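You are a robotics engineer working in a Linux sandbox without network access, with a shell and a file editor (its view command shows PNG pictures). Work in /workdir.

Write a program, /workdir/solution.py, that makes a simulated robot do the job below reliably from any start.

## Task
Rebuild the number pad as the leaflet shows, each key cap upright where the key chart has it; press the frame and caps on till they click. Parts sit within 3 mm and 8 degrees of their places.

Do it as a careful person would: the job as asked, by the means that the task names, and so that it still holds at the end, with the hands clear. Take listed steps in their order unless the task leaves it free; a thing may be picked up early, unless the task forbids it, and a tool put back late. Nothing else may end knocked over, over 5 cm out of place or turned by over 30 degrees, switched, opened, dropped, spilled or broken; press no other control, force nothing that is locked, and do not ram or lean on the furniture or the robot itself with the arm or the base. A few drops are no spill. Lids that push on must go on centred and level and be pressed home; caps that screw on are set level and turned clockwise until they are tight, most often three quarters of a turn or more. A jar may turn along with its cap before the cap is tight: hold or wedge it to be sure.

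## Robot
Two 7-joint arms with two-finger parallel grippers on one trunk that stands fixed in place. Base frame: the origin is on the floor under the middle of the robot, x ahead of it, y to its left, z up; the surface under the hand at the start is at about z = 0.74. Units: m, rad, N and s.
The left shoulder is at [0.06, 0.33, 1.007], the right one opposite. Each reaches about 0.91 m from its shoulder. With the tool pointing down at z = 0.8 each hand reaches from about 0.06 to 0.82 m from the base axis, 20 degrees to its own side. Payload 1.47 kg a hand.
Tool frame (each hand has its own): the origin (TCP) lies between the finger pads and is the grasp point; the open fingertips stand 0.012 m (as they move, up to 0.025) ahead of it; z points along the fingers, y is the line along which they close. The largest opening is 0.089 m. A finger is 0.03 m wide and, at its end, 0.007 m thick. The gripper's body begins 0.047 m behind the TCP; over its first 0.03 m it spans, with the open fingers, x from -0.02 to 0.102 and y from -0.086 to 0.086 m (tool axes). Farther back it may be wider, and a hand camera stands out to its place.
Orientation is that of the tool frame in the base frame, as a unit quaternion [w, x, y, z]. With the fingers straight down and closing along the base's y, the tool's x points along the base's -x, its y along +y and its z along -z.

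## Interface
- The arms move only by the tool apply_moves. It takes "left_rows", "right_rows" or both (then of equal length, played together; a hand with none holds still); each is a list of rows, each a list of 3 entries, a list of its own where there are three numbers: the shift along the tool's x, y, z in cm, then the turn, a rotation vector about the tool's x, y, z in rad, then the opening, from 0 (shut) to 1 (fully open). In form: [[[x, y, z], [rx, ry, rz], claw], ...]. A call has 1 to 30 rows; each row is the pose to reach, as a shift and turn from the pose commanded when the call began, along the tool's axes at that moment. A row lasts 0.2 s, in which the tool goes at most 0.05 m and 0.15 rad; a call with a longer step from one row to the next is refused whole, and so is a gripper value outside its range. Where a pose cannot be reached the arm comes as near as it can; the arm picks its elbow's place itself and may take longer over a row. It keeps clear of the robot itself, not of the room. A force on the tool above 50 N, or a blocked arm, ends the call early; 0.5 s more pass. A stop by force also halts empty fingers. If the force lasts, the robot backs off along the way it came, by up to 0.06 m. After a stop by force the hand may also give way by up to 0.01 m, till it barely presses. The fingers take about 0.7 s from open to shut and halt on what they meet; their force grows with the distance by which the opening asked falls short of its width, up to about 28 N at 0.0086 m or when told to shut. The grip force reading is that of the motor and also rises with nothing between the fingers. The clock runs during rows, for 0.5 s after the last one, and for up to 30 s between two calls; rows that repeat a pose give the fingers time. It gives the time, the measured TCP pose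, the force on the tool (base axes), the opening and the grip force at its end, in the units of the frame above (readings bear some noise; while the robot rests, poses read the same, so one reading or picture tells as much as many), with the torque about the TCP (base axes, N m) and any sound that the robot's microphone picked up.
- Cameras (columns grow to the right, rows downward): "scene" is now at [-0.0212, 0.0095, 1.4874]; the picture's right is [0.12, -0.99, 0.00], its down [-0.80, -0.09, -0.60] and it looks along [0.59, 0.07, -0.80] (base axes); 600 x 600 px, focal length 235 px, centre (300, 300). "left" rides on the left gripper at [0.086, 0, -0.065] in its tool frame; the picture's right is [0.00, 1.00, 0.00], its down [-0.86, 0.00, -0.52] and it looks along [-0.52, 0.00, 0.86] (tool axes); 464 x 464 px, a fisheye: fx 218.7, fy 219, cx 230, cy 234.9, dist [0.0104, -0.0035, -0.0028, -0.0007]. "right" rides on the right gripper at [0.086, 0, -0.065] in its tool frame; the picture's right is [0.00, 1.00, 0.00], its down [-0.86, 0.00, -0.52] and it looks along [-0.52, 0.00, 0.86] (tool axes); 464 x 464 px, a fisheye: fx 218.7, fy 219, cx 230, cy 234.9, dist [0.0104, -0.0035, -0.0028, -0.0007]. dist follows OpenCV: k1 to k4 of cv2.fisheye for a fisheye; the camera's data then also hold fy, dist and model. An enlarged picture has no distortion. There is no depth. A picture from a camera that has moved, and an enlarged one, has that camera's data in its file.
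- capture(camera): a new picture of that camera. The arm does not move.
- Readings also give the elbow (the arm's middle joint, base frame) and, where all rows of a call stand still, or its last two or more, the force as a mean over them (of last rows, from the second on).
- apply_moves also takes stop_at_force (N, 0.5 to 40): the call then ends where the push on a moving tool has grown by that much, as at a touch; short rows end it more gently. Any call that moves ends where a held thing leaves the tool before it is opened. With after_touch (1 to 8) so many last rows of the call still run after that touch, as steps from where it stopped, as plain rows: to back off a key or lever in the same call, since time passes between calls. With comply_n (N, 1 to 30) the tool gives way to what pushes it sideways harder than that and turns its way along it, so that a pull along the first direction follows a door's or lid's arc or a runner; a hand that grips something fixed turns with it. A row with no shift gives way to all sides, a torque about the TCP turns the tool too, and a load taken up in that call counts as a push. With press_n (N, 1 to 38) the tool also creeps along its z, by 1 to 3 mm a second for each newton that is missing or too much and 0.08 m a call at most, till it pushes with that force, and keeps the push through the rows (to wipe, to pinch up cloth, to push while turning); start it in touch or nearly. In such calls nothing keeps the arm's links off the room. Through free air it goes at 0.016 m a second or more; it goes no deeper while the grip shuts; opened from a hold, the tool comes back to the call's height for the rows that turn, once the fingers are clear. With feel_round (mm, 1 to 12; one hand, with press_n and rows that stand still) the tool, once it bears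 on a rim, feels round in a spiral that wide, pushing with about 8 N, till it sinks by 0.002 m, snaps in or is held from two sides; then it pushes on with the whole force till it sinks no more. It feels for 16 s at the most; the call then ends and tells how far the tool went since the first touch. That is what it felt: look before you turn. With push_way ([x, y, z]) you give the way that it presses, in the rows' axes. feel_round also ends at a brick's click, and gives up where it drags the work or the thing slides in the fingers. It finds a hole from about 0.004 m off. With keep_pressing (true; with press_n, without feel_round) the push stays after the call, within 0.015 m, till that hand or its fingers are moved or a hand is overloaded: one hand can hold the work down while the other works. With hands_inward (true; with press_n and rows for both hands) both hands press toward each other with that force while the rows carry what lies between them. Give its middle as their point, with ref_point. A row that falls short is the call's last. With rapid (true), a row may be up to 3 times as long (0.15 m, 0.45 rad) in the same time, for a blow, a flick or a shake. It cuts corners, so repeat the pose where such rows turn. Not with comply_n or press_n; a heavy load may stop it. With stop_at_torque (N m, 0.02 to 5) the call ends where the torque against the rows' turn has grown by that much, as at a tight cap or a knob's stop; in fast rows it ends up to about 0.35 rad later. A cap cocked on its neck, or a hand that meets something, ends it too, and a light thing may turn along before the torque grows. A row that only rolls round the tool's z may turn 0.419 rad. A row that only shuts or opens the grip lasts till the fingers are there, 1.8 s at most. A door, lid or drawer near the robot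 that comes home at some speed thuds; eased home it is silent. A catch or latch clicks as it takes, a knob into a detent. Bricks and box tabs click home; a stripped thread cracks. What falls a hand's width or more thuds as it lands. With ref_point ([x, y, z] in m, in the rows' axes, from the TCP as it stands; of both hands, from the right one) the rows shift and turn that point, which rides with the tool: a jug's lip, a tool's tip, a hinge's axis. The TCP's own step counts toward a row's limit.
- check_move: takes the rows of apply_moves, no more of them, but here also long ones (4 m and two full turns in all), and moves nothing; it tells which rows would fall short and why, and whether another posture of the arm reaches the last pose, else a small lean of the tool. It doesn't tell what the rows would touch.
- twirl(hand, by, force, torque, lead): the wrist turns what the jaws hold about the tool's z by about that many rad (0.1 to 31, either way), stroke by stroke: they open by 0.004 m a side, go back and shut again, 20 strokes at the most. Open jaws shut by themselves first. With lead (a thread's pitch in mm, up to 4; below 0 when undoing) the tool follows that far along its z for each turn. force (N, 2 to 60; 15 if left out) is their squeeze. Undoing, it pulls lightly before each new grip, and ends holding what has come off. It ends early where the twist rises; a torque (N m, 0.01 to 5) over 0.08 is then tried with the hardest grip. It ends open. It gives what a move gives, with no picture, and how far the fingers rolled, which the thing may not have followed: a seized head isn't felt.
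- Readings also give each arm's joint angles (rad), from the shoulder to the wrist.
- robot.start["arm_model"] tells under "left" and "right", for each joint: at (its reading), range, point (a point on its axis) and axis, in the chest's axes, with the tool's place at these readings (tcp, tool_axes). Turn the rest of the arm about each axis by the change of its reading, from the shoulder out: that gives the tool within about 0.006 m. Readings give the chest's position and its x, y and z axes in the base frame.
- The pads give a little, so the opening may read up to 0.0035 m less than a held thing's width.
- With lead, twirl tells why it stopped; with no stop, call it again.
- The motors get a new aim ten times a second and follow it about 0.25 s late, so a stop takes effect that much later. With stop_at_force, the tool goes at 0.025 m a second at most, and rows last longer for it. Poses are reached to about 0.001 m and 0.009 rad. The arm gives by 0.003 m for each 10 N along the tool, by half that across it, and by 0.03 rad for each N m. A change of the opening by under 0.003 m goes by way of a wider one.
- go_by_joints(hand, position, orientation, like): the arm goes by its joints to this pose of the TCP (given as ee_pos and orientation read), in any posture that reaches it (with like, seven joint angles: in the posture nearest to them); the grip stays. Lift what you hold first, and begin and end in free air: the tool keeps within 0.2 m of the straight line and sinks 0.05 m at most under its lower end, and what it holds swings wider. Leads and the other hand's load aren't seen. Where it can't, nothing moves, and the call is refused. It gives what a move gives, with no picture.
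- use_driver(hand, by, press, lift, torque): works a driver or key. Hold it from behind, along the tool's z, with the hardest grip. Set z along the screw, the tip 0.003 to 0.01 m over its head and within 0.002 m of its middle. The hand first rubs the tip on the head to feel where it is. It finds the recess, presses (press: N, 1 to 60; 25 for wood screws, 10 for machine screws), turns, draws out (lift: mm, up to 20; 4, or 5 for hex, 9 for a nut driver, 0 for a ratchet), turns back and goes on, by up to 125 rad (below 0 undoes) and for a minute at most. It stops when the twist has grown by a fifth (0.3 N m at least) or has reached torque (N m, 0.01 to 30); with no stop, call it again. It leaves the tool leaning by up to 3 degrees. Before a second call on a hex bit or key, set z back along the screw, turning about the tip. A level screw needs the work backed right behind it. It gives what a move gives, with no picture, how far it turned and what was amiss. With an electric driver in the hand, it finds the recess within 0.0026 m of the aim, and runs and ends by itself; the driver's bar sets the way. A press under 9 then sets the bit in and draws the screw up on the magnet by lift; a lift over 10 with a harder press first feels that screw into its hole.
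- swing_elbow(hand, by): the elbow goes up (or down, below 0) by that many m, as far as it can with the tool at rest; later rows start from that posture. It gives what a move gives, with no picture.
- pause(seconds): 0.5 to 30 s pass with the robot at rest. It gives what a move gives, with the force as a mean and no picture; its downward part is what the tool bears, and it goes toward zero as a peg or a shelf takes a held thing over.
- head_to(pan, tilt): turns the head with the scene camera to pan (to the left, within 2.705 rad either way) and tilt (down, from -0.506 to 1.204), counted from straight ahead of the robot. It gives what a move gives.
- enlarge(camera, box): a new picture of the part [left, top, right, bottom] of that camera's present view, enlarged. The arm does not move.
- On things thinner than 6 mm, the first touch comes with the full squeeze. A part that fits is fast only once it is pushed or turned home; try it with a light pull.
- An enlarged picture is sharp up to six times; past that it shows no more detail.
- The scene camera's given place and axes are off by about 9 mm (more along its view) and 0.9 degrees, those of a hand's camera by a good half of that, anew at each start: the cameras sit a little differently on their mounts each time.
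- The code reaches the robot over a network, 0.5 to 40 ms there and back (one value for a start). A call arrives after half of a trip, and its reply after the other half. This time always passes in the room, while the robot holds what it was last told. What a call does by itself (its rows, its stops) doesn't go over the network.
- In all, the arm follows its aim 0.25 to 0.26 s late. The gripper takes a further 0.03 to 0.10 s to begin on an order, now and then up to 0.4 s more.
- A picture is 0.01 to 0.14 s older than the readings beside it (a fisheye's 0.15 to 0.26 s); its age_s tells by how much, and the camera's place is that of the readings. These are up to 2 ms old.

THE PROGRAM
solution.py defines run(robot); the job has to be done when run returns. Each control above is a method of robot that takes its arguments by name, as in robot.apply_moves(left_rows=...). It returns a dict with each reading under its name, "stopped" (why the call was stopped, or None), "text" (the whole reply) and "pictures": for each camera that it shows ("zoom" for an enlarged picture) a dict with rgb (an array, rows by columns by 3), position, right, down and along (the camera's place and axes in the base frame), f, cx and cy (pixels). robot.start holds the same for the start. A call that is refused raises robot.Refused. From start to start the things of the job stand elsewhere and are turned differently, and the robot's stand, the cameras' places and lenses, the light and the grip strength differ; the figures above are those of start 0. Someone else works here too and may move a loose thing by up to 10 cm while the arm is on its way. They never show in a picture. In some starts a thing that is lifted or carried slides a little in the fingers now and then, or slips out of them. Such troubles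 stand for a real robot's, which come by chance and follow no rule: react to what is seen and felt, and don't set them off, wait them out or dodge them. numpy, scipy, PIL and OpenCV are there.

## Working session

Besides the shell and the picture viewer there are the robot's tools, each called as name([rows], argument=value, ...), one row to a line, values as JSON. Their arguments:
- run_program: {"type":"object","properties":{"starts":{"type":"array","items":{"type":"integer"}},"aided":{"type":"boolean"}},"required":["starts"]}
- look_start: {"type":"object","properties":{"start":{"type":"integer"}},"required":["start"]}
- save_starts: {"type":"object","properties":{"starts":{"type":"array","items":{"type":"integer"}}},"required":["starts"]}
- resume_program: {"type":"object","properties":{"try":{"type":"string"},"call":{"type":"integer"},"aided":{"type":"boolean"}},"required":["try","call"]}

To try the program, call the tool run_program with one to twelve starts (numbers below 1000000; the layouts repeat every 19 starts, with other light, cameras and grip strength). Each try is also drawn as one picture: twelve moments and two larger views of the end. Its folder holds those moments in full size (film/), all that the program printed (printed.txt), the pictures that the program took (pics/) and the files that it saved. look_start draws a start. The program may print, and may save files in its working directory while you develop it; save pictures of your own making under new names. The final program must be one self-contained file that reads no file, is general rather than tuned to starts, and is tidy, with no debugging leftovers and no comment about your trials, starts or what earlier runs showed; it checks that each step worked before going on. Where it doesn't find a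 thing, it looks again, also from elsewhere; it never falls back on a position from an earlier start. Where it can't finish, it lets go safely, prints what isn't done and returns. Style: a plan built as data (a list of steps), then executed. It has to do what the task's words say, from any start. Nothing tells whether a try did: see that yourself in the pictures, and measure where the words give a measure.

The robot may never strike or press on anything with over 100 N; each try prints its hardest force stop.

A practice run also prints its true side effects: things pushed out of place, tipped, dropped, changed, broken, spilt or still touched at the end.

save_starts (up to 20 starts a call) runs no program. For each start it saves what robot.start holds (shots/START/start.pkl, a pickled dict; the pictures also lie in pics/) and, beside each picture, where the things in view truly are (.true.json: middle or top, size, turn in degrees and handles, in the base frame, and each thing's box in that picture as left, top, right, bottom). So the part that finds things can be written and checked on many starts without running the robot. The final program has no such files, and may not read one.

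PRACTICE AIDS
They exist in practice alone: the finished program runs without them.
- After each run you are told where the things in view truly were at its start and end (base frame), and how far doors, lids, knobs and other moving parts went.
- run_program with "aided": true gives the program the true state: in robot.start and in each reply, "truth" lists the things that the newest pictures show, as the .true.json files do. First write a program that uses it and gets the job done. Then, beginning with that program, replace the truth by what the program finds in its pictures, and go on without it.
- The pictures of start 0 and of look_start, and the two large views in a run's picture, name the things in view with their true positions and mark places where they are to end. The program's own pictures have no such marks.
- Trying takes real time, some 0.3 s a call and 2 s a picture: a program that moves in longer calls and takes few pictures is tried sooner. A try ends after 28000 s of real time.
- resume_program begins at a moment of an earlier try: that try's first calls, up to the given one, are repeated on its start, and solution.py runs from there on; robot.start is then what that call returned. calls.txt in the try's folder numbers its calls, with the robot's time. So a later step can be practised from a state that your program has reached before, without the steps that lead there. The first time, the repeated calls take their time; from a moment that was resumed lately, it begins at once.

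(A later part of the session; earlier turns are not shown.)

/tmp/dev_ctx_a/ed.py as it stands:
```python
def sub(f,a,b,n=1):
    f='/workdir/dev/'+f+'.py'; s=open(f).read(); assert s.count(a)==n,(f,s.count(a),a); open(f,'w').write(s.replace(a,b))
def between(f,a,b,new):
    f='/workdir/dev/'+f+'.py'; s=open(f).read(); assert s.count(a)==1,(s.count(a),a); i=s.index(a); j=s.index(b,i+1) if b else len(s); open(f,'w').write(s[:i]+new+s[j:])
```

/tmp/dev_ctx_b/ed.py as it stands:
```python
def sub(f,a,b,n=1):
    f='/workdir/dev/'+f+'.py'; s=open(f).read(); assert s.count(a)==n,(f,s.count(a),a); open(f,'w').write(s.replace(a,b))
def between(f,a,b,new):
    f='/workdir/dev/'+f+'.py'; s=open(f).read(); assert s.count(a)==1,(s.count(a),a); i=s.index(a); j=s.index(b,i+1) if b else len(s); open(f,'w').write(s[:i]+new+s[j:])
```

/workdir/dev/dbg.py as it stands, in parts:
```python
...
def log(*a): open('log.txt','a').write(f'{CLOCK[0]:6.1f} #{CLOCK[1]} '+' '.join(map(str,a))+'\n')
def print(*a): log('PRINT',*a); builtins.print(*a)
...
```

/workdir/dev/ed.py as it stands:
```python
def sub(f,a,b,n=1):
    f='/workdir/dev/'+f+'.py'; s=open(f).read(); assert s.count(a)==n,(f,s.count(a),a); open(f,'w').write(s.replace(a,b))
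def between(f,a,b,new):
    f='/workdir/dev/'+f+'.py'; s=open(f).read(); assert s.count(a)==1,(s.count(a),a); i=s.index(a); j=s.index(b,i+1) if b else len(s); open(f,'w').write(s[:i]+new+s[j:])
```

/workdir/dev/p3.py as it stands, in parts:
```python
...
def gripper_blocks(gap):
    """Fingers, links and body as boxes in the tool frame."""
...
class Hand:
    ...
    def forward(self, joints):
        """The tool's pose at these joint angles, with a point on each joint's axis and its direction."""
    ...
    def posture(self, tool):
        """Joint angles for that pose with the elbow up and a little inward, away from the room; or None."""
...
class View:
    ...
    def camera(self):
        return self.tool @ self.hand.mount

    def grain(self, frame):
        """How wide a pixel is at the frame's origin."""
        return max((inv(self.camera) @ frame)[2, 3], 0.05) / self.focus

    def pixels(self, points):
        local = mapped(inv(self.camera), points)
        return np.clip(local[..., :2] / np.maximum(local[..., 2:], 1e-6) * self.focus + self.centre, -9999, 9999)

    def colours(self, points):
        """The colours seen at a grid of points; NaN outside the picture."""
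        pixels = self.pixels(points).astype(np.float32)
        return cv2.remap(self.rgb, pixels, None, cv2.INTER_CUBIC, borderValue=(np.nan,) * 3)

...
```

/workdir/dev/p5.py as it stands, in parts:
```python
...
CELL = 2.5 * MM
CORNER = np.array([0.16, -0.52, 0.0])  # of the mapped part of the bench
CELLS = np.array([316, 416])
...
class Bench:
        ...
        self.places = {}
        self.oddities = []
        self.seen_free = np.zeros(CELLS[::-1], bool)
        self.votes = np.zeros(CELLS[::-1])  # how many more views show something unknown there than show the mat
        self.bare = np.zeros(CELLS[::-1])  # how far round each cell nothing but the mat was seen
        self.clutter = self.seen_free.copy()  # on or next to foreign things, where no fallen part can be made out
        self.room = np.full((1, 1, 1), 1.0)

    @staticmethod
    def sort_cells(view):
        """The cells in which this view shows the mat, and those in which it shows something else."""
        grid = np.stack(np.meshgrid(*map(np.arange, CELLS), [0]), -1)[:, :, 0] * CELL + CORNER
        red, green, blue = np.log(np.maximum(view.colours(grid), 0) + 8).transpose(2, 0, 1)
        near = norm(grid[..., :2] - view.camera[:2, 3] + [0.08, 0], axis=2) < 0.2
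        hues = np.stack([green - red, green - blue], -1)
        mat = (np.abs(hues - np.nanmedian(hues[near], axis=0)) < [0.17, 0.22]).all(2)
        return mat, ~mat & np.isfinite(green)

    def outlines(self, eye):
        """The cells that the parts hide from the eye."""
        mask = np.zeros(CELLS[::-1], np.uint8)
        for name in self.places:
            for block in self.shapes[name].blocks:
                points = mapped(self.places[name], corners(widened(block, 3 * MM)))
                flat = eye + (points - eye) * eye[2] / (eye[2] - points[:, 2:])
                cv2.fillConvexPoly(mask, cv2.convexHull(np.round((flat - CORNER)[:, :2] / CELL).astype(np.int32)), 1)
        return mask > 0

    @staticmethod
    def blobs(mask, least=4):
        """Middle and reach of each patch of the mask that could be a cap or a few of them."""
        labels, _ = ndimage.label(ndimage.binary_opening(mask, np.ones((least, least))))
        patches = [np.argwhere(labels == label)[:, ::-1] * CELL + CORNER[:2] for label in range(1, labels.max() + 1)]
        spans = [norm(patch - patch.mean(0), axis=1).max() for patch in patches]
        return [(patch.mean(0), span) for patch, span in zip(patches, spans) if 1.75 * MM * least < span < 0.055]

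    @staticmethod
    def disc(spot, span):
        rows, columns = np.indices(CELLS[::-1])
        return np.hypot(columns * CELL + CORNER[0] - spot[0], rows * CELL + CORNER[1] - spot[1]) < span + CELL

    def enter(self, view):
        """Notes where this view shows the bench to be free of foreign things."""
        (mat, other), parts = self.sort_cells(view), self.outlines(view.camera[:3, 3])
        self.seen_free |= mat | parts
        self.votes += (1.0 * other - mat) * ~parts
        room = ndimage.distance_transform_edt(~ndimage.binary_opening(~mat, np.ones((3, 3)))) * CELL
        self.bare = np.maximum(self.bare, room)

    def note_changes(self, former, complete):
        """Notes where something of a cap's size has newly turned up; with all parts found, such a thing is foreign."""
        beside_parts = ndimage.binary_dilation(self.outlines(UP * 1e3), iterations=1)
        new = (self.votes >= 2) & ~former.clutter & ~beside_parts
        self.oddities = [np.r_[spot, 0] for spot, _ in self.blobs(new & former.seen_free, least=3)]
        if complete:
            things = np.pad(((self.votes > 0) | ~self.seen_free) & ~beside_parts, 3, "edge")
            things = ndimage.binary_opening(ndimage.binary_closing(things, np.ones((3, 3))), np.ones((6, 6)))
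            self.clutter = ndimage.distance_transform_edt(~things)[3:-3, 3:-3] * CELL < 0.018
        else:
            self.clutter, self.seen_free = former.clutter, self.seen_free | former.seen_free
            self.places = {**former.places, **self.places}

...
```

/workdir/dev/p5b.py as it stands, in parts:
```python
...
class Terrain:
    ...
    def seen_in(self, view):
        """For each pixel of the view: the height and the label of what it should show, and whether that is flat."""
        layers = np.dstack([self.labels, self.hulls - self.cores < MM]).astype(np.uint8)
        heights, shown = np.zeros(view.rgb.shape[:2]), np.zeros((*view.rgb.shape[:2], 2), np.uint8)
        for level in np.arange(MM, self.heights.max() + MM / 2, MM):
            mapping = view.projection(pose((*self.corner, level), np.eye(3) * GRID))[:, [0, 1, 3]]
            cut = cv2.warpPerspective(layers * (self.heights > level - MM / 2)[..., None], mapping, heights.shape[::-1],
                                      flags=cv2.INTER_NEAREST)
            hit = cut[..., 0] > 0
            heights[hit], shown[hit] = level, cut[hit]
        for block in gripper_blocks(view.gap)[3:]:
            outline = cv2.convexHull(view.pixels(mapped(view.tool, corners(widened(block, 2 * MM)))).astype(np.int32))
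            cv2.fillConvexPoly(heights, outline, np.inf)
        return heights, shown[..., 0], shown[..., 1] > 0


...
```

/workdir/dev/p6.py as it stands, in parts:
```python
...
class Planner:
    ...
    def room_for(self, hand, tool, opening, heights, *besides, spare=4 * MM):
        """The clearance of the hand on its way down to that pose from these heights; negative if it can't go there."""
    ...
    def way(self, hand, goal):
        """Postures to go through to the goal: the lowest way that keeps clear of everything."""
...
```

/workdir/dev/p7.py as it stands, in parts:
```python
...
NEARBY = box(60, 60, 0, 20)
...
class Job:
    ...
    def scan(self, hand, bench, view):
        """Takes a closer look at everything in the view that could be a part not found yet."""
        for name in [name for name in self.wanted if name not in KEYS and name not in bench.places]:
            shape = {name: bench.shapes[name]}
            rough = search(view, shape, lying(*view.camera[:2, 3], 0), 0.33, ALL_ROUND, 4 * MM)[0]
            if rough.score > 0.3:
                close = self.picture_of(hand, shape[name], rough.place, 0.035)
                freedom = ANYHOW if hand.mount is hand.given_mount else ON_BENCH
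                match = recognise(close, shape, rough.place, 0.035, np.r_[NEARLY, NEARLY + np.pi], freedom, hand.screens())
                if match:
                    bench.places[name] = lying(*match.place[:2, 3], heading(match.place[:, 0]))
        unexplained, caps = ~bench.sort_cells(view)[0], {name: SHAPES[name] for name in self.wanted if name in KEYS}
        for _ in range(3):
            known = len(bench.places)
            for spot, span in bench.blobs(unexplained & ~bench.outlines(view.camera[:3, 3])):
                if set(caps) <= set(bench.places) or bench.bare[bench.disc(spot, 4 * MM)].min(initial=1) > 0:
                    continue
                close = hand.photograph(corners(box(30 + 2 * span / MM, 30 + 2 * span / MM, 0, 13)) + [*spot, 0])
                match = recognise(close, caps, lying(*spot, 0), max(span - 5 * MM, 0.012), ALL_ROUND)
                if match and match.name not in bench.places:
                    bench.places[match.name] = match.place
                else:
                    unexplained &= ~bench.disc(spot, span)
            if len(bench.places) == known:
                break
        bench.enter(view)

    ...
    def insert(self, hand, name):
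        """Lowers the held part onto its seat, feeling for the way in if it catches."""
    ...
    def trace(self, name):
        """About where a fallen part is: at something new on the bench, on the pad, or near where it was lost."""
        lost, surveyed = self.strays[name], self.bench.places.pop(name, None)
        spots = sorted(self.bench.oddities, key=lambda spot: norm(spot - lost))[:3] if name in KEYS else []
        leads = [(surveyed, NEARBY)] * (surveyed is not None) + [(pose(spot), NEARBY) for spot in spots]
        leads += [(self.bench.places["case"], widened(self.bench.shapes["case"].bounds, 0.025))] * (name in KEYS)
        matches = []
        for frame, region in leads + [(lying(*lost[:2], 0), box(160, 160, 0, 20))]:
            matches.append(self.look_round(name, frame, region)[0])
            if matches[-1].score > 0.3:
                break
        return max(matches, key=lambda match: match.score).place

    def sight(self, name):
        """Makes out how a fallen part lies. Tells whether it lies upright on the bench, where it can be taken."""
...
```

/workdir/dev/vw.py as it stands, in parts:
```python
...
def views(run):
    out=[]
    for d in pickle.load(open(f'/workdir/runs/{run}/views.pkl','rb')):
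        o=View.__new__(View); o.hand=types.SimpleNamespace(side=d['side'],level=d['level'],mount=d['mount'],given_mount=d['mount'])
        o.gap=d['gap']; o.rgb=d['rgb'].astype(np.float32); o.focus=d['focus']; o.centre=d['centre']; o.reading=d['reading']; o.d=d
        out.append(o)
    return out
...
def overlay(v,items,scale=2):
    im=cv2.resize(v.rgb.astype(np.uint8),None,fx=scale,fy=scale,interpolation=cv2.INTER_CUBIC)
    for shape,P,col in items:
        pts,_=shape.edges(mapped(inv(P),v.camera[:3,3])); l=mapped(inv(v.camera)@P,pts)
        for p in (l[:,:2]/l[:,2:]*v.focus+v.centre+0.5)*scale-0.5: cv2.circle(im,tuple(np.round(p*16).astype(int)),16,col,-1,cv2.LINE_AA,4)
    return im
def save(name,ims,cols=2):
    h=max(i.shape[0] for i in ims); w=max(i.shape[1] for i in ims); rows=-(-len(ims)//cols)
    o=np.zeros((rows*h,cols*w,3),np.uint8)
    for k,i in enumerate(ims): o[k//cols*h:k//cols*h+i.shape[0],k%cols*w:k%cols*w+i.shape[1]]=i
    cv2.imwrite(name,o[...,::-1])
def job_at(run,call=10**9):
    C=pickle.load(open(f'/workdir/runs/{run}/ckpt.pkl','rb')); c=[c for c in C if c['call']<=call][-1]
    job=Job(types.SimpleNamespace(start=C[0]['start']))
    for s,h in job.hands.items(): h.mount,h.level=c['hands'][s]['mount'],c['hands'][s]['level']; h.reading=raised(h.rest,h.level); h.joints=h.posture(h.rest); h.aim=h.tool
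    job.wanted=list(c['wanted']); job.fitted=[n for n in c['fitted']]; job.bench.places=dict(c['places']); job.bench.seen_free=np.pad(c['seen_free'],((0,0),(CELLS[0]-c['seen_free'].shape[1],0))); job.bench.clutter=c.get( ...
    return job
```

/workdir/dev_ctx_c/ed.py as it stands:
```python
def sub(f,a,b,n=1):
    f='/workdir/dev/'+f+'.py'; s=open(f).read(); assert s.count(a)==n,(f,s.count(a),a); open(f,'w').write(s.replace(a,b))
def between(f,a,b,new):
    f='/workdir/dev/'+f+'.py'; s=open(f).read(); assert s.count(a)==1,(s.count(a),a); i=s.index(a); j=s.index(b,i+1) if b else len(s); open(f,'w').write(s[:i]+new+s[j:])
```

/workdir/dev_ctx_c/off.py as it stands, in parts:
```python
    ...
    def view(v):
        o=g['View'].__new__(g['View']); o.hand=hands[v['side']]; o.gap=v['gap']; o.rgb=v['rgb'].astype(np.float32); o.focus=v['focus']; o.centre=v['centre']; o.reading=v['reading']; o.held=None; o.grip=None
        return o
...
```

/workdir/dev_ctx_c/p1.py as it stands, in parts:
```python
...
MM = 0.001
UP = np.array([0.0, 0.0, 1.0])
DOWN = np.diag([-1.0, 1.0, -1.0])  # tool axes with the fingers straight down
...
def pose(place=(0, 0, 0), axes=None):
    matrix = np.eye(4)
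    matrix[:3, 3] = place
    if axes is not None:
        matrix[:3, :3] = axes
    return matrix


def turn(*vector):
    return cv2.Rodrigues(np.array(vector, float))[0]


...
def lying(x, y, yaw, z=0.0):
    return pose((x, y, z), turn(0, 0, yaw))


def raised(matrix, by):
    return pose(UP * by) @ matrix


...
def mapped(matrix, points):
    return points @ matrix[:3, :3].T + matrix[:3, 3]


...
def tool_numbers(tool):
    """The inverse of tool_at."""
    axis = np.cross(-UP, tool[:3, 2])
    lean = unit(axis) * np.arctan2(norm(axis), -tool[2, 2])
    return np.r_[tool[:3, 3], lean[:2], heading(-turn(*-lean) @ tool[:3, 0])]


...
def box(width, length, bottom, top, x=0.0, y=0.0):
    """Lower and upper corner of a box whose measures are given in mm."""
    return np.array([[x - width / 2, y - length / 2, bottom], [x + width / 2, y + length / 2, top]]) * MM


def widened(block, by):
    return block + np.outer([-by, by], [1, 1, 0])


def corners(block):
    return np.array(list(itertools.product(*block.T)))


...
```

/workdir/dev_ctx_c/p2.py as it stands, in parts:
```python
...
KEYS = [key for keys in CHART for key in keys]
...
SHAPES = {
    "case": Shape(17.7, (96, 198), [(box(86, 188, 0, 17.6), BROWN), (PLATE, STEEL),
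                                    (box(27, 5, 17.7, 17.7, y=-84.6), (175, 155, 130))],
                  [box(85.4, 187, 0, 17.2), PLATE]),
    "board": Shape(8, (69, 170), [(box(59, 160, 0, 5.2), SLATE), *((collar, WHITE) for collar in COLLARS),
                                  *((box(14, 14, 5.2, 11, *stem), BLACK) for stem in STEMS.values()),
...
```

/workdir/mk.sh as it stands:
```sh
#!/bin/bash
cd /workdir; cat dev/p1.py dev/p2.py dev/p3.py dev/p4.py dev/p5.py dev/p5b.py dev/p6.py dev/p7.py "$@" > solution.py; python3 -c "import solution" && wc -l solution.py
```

View /tmp/o.png

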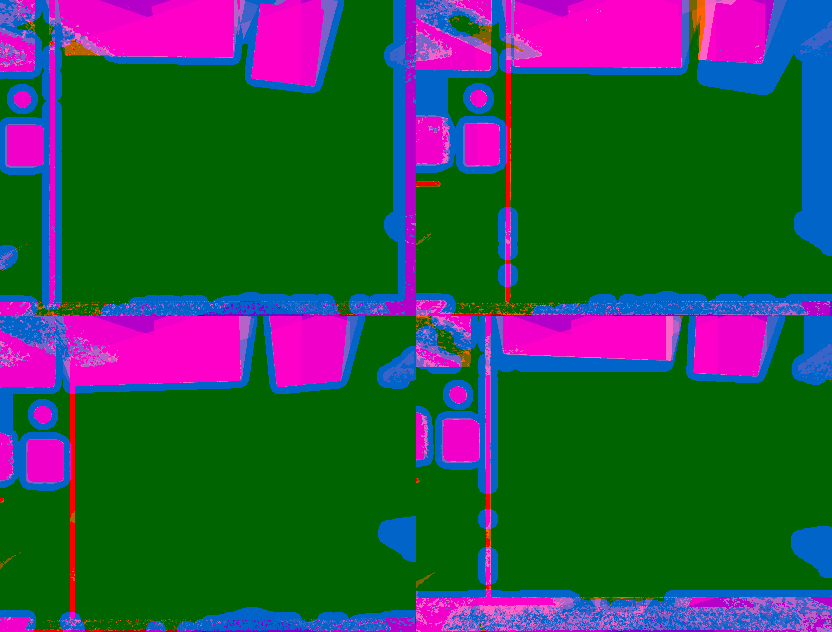

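```bash
cd /workdir/dev; python3 - <<'E'
from ed import *
between('p5',"    @staticmethod\n    def sort_cells(","    @staticmethod\n    def blobs",'''    @staticmethod
    def behind(eye, solids):
        """The cells that the solids, each given by its corners, hide from the eye."""
        mask = np.zeros(CELLS[::-1], np.uint8)
        for points in solids:
            flat = eye + (points - eye) * eye[2] / np.maximum(eye[2] - points[:, 2:], MM)
            cv2.fillConvexPoly(mask, cv2.convexHull(np.round((flat - CORNER)[:, :2] / CELL).astype(np.int32)), 1)
        return mask > 0

    def outlines(self, eye):
        """The cells that the parts hide from the eye."""
        return self.behind(eye, (mapped(place, corners(widened(block, 3 * MM)))
                                 for name, place in self.places.items() for block in self.shapes[name].blocks))

    def sort_cells(self, view):
        """The cells in which this view shows the mat, and those in which it shows something else than the fingers."""
        grid = np.stack(np.meshgrid(*map(np.arange, CELLS), [0]), -1)[:, :, 0] * CELL + CORNER
        red, green, blue = np.log(np.maximum(view.colours(grid), 0) + 8).transpose(2, 0, 1)
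        near = norm(grid[..., :2] - view.camera[:2, 3] + [0.08, 0], axis=2) < 0.2
        hues = np.stack([green - red, green - blue], -1)
        mat = (np.abs(hues - np.nanmedian(hues[near], axis=0)) < [0.17, 0.22]).all(2)
        shown = np.isfinite(green) & ~self.behind(view.camera[:3, 3], view.fingers())
        return mat & shown, ~mat & shown

''')
sub('p3',"    def grain(self, frame):",'''    def fingers(self):
        """The corners of the boxes that make up the fingers."""
        return [mapped(self.tool, corners(widened(block, 2 * MM))) for block in gripper_blocks(self.gap)[3:]]

    def grain(self, frame):''')
between('p5b',"        for block in gripper_blocks(view.gap)[3:]:","        return heights, shown",'''        for points in view.fingers():
            cv2.fillConvexPoly(heights, cv2.convexHull(view.pixels(points).astype(np.int32)), np.inf)
''')
sub('p7',"~bench.sort_cells(view)[0]","bench.sort_cells(view)[1]")
between('p7',"        spots = sorted(self.bench.oddities","        matches = []",'''        leads = [(0, surveyed, NEARBY)] * (surveyed is not None) + [(1, lying(*lost[:2], 0), box(160, 160, 0, 20))]
        if name in KEYS:
            leads += [(0.25, self.bench.places["case"], widened(self.bench.shapes["case"].bounds, 0.025))]
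            leads += [(norm(spot - lost), pose(spot), NEARBY) for spot in self.bench.oddities]
''')
sub('p7',"for frame, region in leads + [(lying(*lost[:2], 0), box(160, 160, 0, 20))]:","for _, frame, region in sorted(leads, key=lambda lead: lead[0]):")
E
sed -i 's/cv2.imwrite/cv2.imwrite/' /tmp/a.py; python3 /tmp/a.py
```

```text
030_start57
   420 ['7'] [[630, -87], [163, 270], [622, 386]]
   612 [] [[622, 386]]
   952 ['5'] []
   1379 ['2'] []
   1666 ['3'] [[517, -48]]
   1930 ['+'] []
   2276 ['ENTER'] []
030_start59
   259 ['case'] [[936, -180]]
   749 ['7'] [[936, -181]]
   860 ['7'] [[936, -180]]
   969 ['7'] [[936, -180]]
   1279 ['7'] [[935, -182]]
   1463 ['7'] []
   1584 ['7'] []
   1705 ['7'] []
030_start61
   126 [] [[162, 274], [203, 338]]
   221 ['1'] [[569, -93], [618, -67], [559, -62]]
   628 ['4'] []
030_start63
   330 [] [[722, -14]]
   809 ['6'] []
   1024 ['6'] []
   1150 ['6'] [[243, 75]]
   1269 ['6'] [[243, 75]]
   1403 ['6'] [[243, 76]]
   1541 ['6'] [[243, 76]]
   1670 ['6'] []
```

View /tmp/o.png

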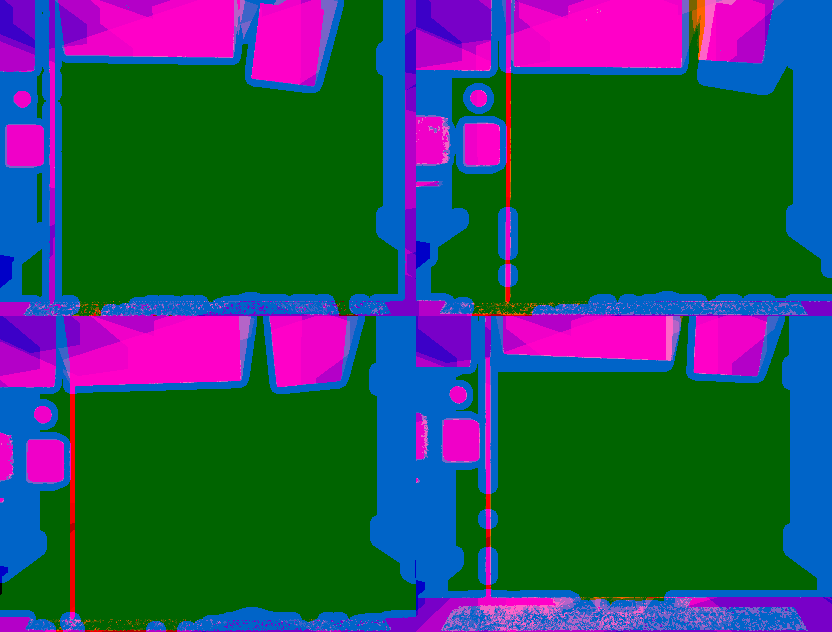

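```bash
cd /workdir/dev; python3 - <<'E'
from ed import *
sub('p5','''        """The cells in which this view shows the mat, and those in which it shows something else than the fingers."""''','''        """The cells in which this view has the mat's hue, and those of which it gives a clear sight."""''')
sub('p5','''        shown = np.isfinite(green) & ~self.behind(view.camera[:3, 3], view.fingers())
        return mat & shown, ~mat & shown
''','''        return mat, np.isfinite(green) & ~self.behind(view.camera[:3, 3], view.fingers())
''')
between('p5',"        (mat, other), parts =","        room = ndimage",'''        (mat, clear), parts = self.sort_cells(view), self.outlines(view.camera[:3, 3])
        self.seen_free |= mat & clear | parts
        self.votes += np.select([parts, clear & mat, clear, mat], [0, -1, 1, -0.25])  # the fingers may reflect the mat
''')
sub('p5',"        beside_parts = ndimage.binary_dilation(self.outlines(UP * 1e3), iterations=1)\n        new = (self.votes >= 2)","        self.seen_free |= self.votes < 0\n        beside_parts = ndimage.binary_dilation(self.outlines(UP * 1e3))\n        new = (self.votes > 1)")
sub('p7',"bench.sort_cells(view)[1]","~bench.sort_cells(view)[0]")
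E
python3 /tmp/a.py | tr '\n' ' '; cat > /tmp/w.py <<'E'
import sys; sys.path.insert(0,'/workdir/dev')
from vw import *
import time
job=job_at('030_start61',725); job.bench.places['4']=lying(0.58,0.09,0); rng=np.random.default_rng(0)
def at(h,j): h.joints=np.array(j); h.reading=raised(h.forward(h.joints)[0],h.level); h.gap=0.028
h=job.hands['right']
for j in ([1.491, 1.098, -0.478, 1.051, -0.581, 1.417, 2.035],[1.354, 0.379, -0.492, 1.998, -0.072, 0.689, -1.993]):
    at(h,j); t=time.time(); print(len(job.planner.way(h,h.rest)),time.time()-t)
for h in job.hands.values():
    bad=n=0
    def rnd():
        while True:
            T=pose((rng.uniform(0.22,0.78),rng.uniform(-0.38,0.38),rng.uniform(0.09,0.16)),turn(0,0,rng.uniform(0,6.3))@DOWN@turn(0,rng.choice([0,rng.uniform(-0.5,1.05)]),0))
            if job.planner.room_for(h,T,0.028,(0,))>0.005: return T
    for k in range(60):
        A,B=rnd(),rnd()
        for a,b in ((A,h.rest),(h.rest,A),(A,B)):
            at(h,h.posture(a)); n+=1
            try: job.planner.way(h,b)
            except Trouble as e: bad+=1; print(h.side,tool_numbers(a),tool_numbers(b))
    print(h.side,bad,n)
E
time python3 /tmp/w.py
```

```text
030_start57    420 ['7'] [[630, -87], [163, 270], [622, 386]]    612 [] [[622, 386]]    952 ['5'] []    1379 ['2'] []    1666 ['3'] [[517, -48]]    1930 ['+'] []    2276 ['ENTER'] [] 030_start59    259 ['case'] [[936, -180]]    749 ['7'] [[936, -181]]    860 ['7'] [[936, -180]]    969 ['7'] [[936, -180]]    1279 ['7'] [[935, -182]]    1463 ['7'] []    1584 ['7'] []    1705 ['7'] [] 030_start61    126 [] [[162, 274], [203, 338], [559, 500]]    221 ['1'] [[569, -93], [618, -67], [559, -62]]    628 ['4'] [] 030_start63    330 [] [[722, -14]]    809 ['6'] []    1024 ['6'] []    1150 ['6'] [[243, 75]]    1269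 ['6'] [[243, 75]]    1403 ['6'] [[243, 76]]    1541 ['6'] [[243, 76]]    1670 ['6'] [] 4 0.5107433795928955
3 0.3675954341888428
left 0 180
right 0 180
real	0m26.211s
user	0m26.305s
sys	0m0.064s
```

View /tmp/o.png

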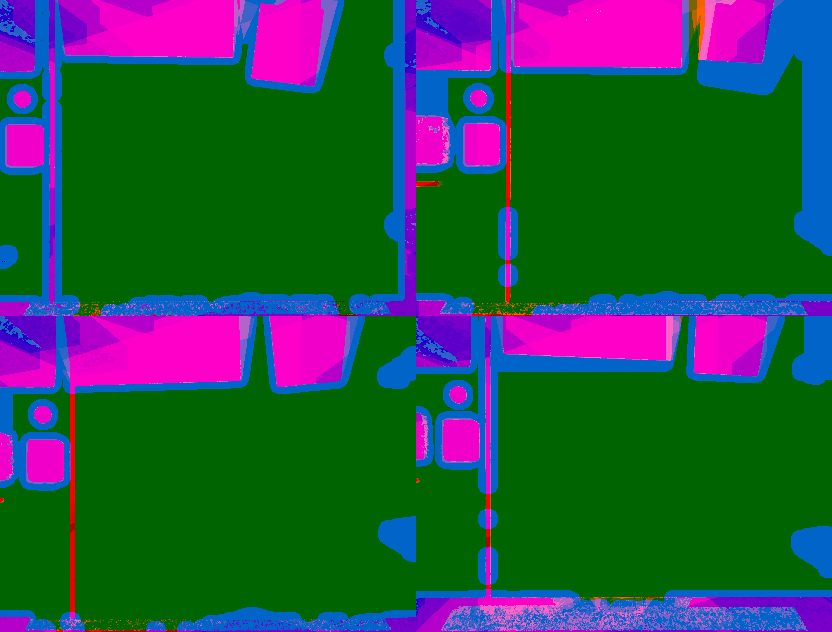

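```bash
cd /workdir; grep -n -B7 -A3 "a pose is out" runs/030_start57/log.txt | cut -c1-170; n=$(grep -n "a pose is out" runs/030_start57/log.txt | cut -d: -f1); tail -n +$n runs/030_start57/log.txt | grep -E "PICK|picked|set down" | head -6 | cut -c1-150; grep -E "PRINT|LOOK|SIGHT|PICK|picked" runs/030_start57/log.txt | sed -n 3,16p | cut -c1-150;  grep -B12 -m1 "case is not where" runs/030_start63/log.txt | cut -c1-170
```

```text
365-1576.4 #1134   pressed 5 9.0 0
366-1578.3 #1137     rec ['7', '8'] [641.6  46.5] ('5', 1.09, array([-0.6, -0. , -0. , -0. , -0. ,  0.4])) grain 0.11
367-1578.3 #1137   home 5 True ('0.89', array([-0.2, -0. , -0. , -0. , -0. ,  0.4]))
368-1578.3 #1137 PICK 6 left cost 3.2 rank 2.4 stage [744.6 160.3]
369-1584.3 #1141     rec ['6', '1'] [744.6 160.3] ('6', 1.13, array([-0.5,  0.6, -0. ,  0. ,  0. ,  0.5])) grain 0.13
370-1594.5 #1150   picked True gap 17.6
371-1594.5 #1150   set down [700. 160.]
372:1594.5 #1150 PRINT Trouble while trying to press on the cap 6: a pose is out of the left arm's reach.
373-1594.5 #1150 RECOVER
374-1596.7 #1152   set down [710. 160.]
375-1618.4 #1168     rec ['case'] [613.1  51.5] ('case', 1.78, array([-0.5, -0.2, -0. ,  0. , -0. , -1.3])) grain 0.69
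1596.7 #1152   set down [710. 160.]
1663.9 #1200 PICK 6 left cost 4.5 rank 0.0 final [709.2 159.7]
1676.2 #1211   picked True gap 16.3
1701.7 #1236 PICK 1 left cost 0.4 rank 0.0 final [ 446.8 -166.1]
1715.0 #1248   picked True gap 16.4
1740.1 #1273 PICK 2 right cost 1.6 rank 0.0 stage [ 700. -126.]
 222.2 #142 PRINT Trouble while trying to set the switch board on the case's pegs: stopped (left hand): the held thing left the tool; the commanded po
 296.8 #203   LOOK board 4 views size [60. 60.] score 1.05 [-85.1 -74.6  18.6] tilt 17 err [1.2 0.2 3.6] true tilt 11
 323.3 #219   LOOK board 4 views size [60. 60.] score 1.05 [-84.8 -77.3  18.3] tilt 13 err [-1.4  0.4  3.3] true tilt 11
 323.3 #219   SIGHT board False
 323.3 #219 PICK board left cost 2.9 rank 2.0 final [554.1 148.5]
 347.8 #230   picked True gap 58.8
 378.2 #253   LOOK board 4 views size [60. 60.] score 0.98 [-110.4  -44.9    9. ] tilt 0 err [-2.9 -0.2  3. ] true tilt 0
 378.2 #253   SIGHT board True
 444.7 #294 PICK board left cost 0.8 rank 0.0 final [591.  169.6]
 457.2 #306   picked True gap 58.7
 477.4 #328 PICK frame left cost 2.4 rank 2.0 final [548.  303.9]
 491.5 #338   picked True gap 86.1
 503.7 #348 PRINT Trouble while trying to press the frame on: forced drop.
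 636.0 #439   LOOK frame 4 views size [60. 60.] score 0.94 [96.8 13.9 20. ] tilt 10 err [-0.1  0.9  0. ] true tilt 10
 219.0 #148     apply_moves STOP stopped in row 6 (left hand): the force on the tool changed by as much as was asked; the commanded pose now li []
 223.0 #152 PICK 2 left cost 0.7 rank 0.0 stage [532.5  61.3]
 228.8 #156     rec ['7', '8'] [532.5  61.3] ('2', 1.15, array([ 0.3, -0.9, -0. ,  0. ,  0. ,  0.3])) grain 0.11
 238.7 #165   picked True gap 17.4
 238.7 #165   set down [530. 110.]
 247.4 #172 PICK + right cost 1.5 rank 0.0 final [692.9 -85. ]
 260.9 #183     rec ['7', '8'] [692.9 -85. ] ('+', 1.11, array([ 1.6,  0.4, -0. , -0. , -0. , -0.7])) grain 0.12
 269.9 #191   picked True gap 16.8
 269.9 #191   set down [ 690. -110.]
 274.8 #194     apply_moves STOP stopped in row 6 (right hand): the force on the tool changed by as much as was asked; the commanded pose now l []
 279.0 #198 PICK case right cost 1.5 rank 0.6 stage [657.4   9.8]
 282.8 #201     rec ['case'] [657.4   9.8] None grain 0.47
 282.8 #201 PRINT Trouble while trying to set the switch board on the case's pegs: case is not where it was.
```

```bash
cd /workdir; grep -A40 -m1 "case is not where" runs/030_start63/log.txt | grep -E "case|STOCK" | cut -c1-150 | head -8; cd dev; cat > /tmp/a.py <<'E'
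import sys; sys.path.insert(0,'/workdir/dev')
from vw import *
V=views('030_start63'); v=[v for v in V if v.d['call']==201][0]
save('/tmp/o.png',[overlay(v,[(SHAPES['case'],v.d['places']['case'],(255,0,0))],1)],1)
print([ (t['name'],t['centre'],t['yaw']) for t in v.d['truth'] if 'case' in t['name']])
E
python3 /tmp/a.py
```

```text
 282.8 #201 PRINT Trouble while trying to set the switch board on the case's pegs: case is not where it was.
 293.8 #210     rec ['case'] [710.2  24.4] ('case', 1.77, array([ 2.6,  2.6, -0. , -0. ,  0. ,  2. ])) grain 0.64
 343.8 #245   STOCK missing [] odd [[889.0, 493.0]]
 352.8 #251     rec ['case'] [712.3  21.5] ('case', 1.78, array([ 1. ,  0.4,  0. ,  0. ,  0. , -0. ])) grain 0.65
 352.8 #251 PICK case left cost 2.3 rank 1.2 stage [712.6  20.5]
 356.5 #254     rec ['case'] [712.6  20.5] ('case', 1.74, array([ 0.2,  0.1,  0. , -0. , -0. , -0. ])) grain 0.51
 375.3 #271     rec ['case'] [620.  10.] ('case', 1.75, array([ 0. , -7. ,  0. ,  0. , -0. , -0.1])) grain 0.66
 392.8 #286 PRINT Trouble while trying to set the switch board on the case's pegs: forced drop.
[('keypad case', [0.713, 0.021, 0.753], -97.0)]
```

View /tmp/o.png

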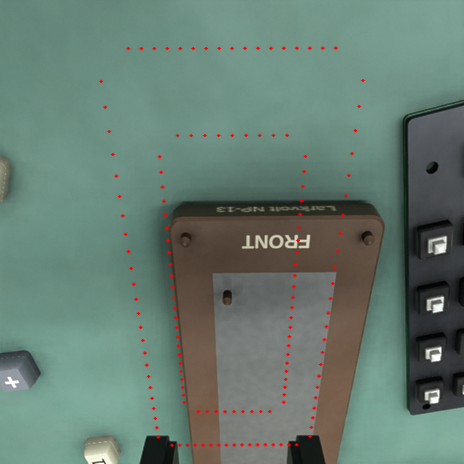

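```bash
cd /workdir; rm -rf runs/029_*/pics runs/029_*/views.pkl runs/030_*/pics; ./mk.sh dev/dbg.py
```

```text
1826 solution.py
```

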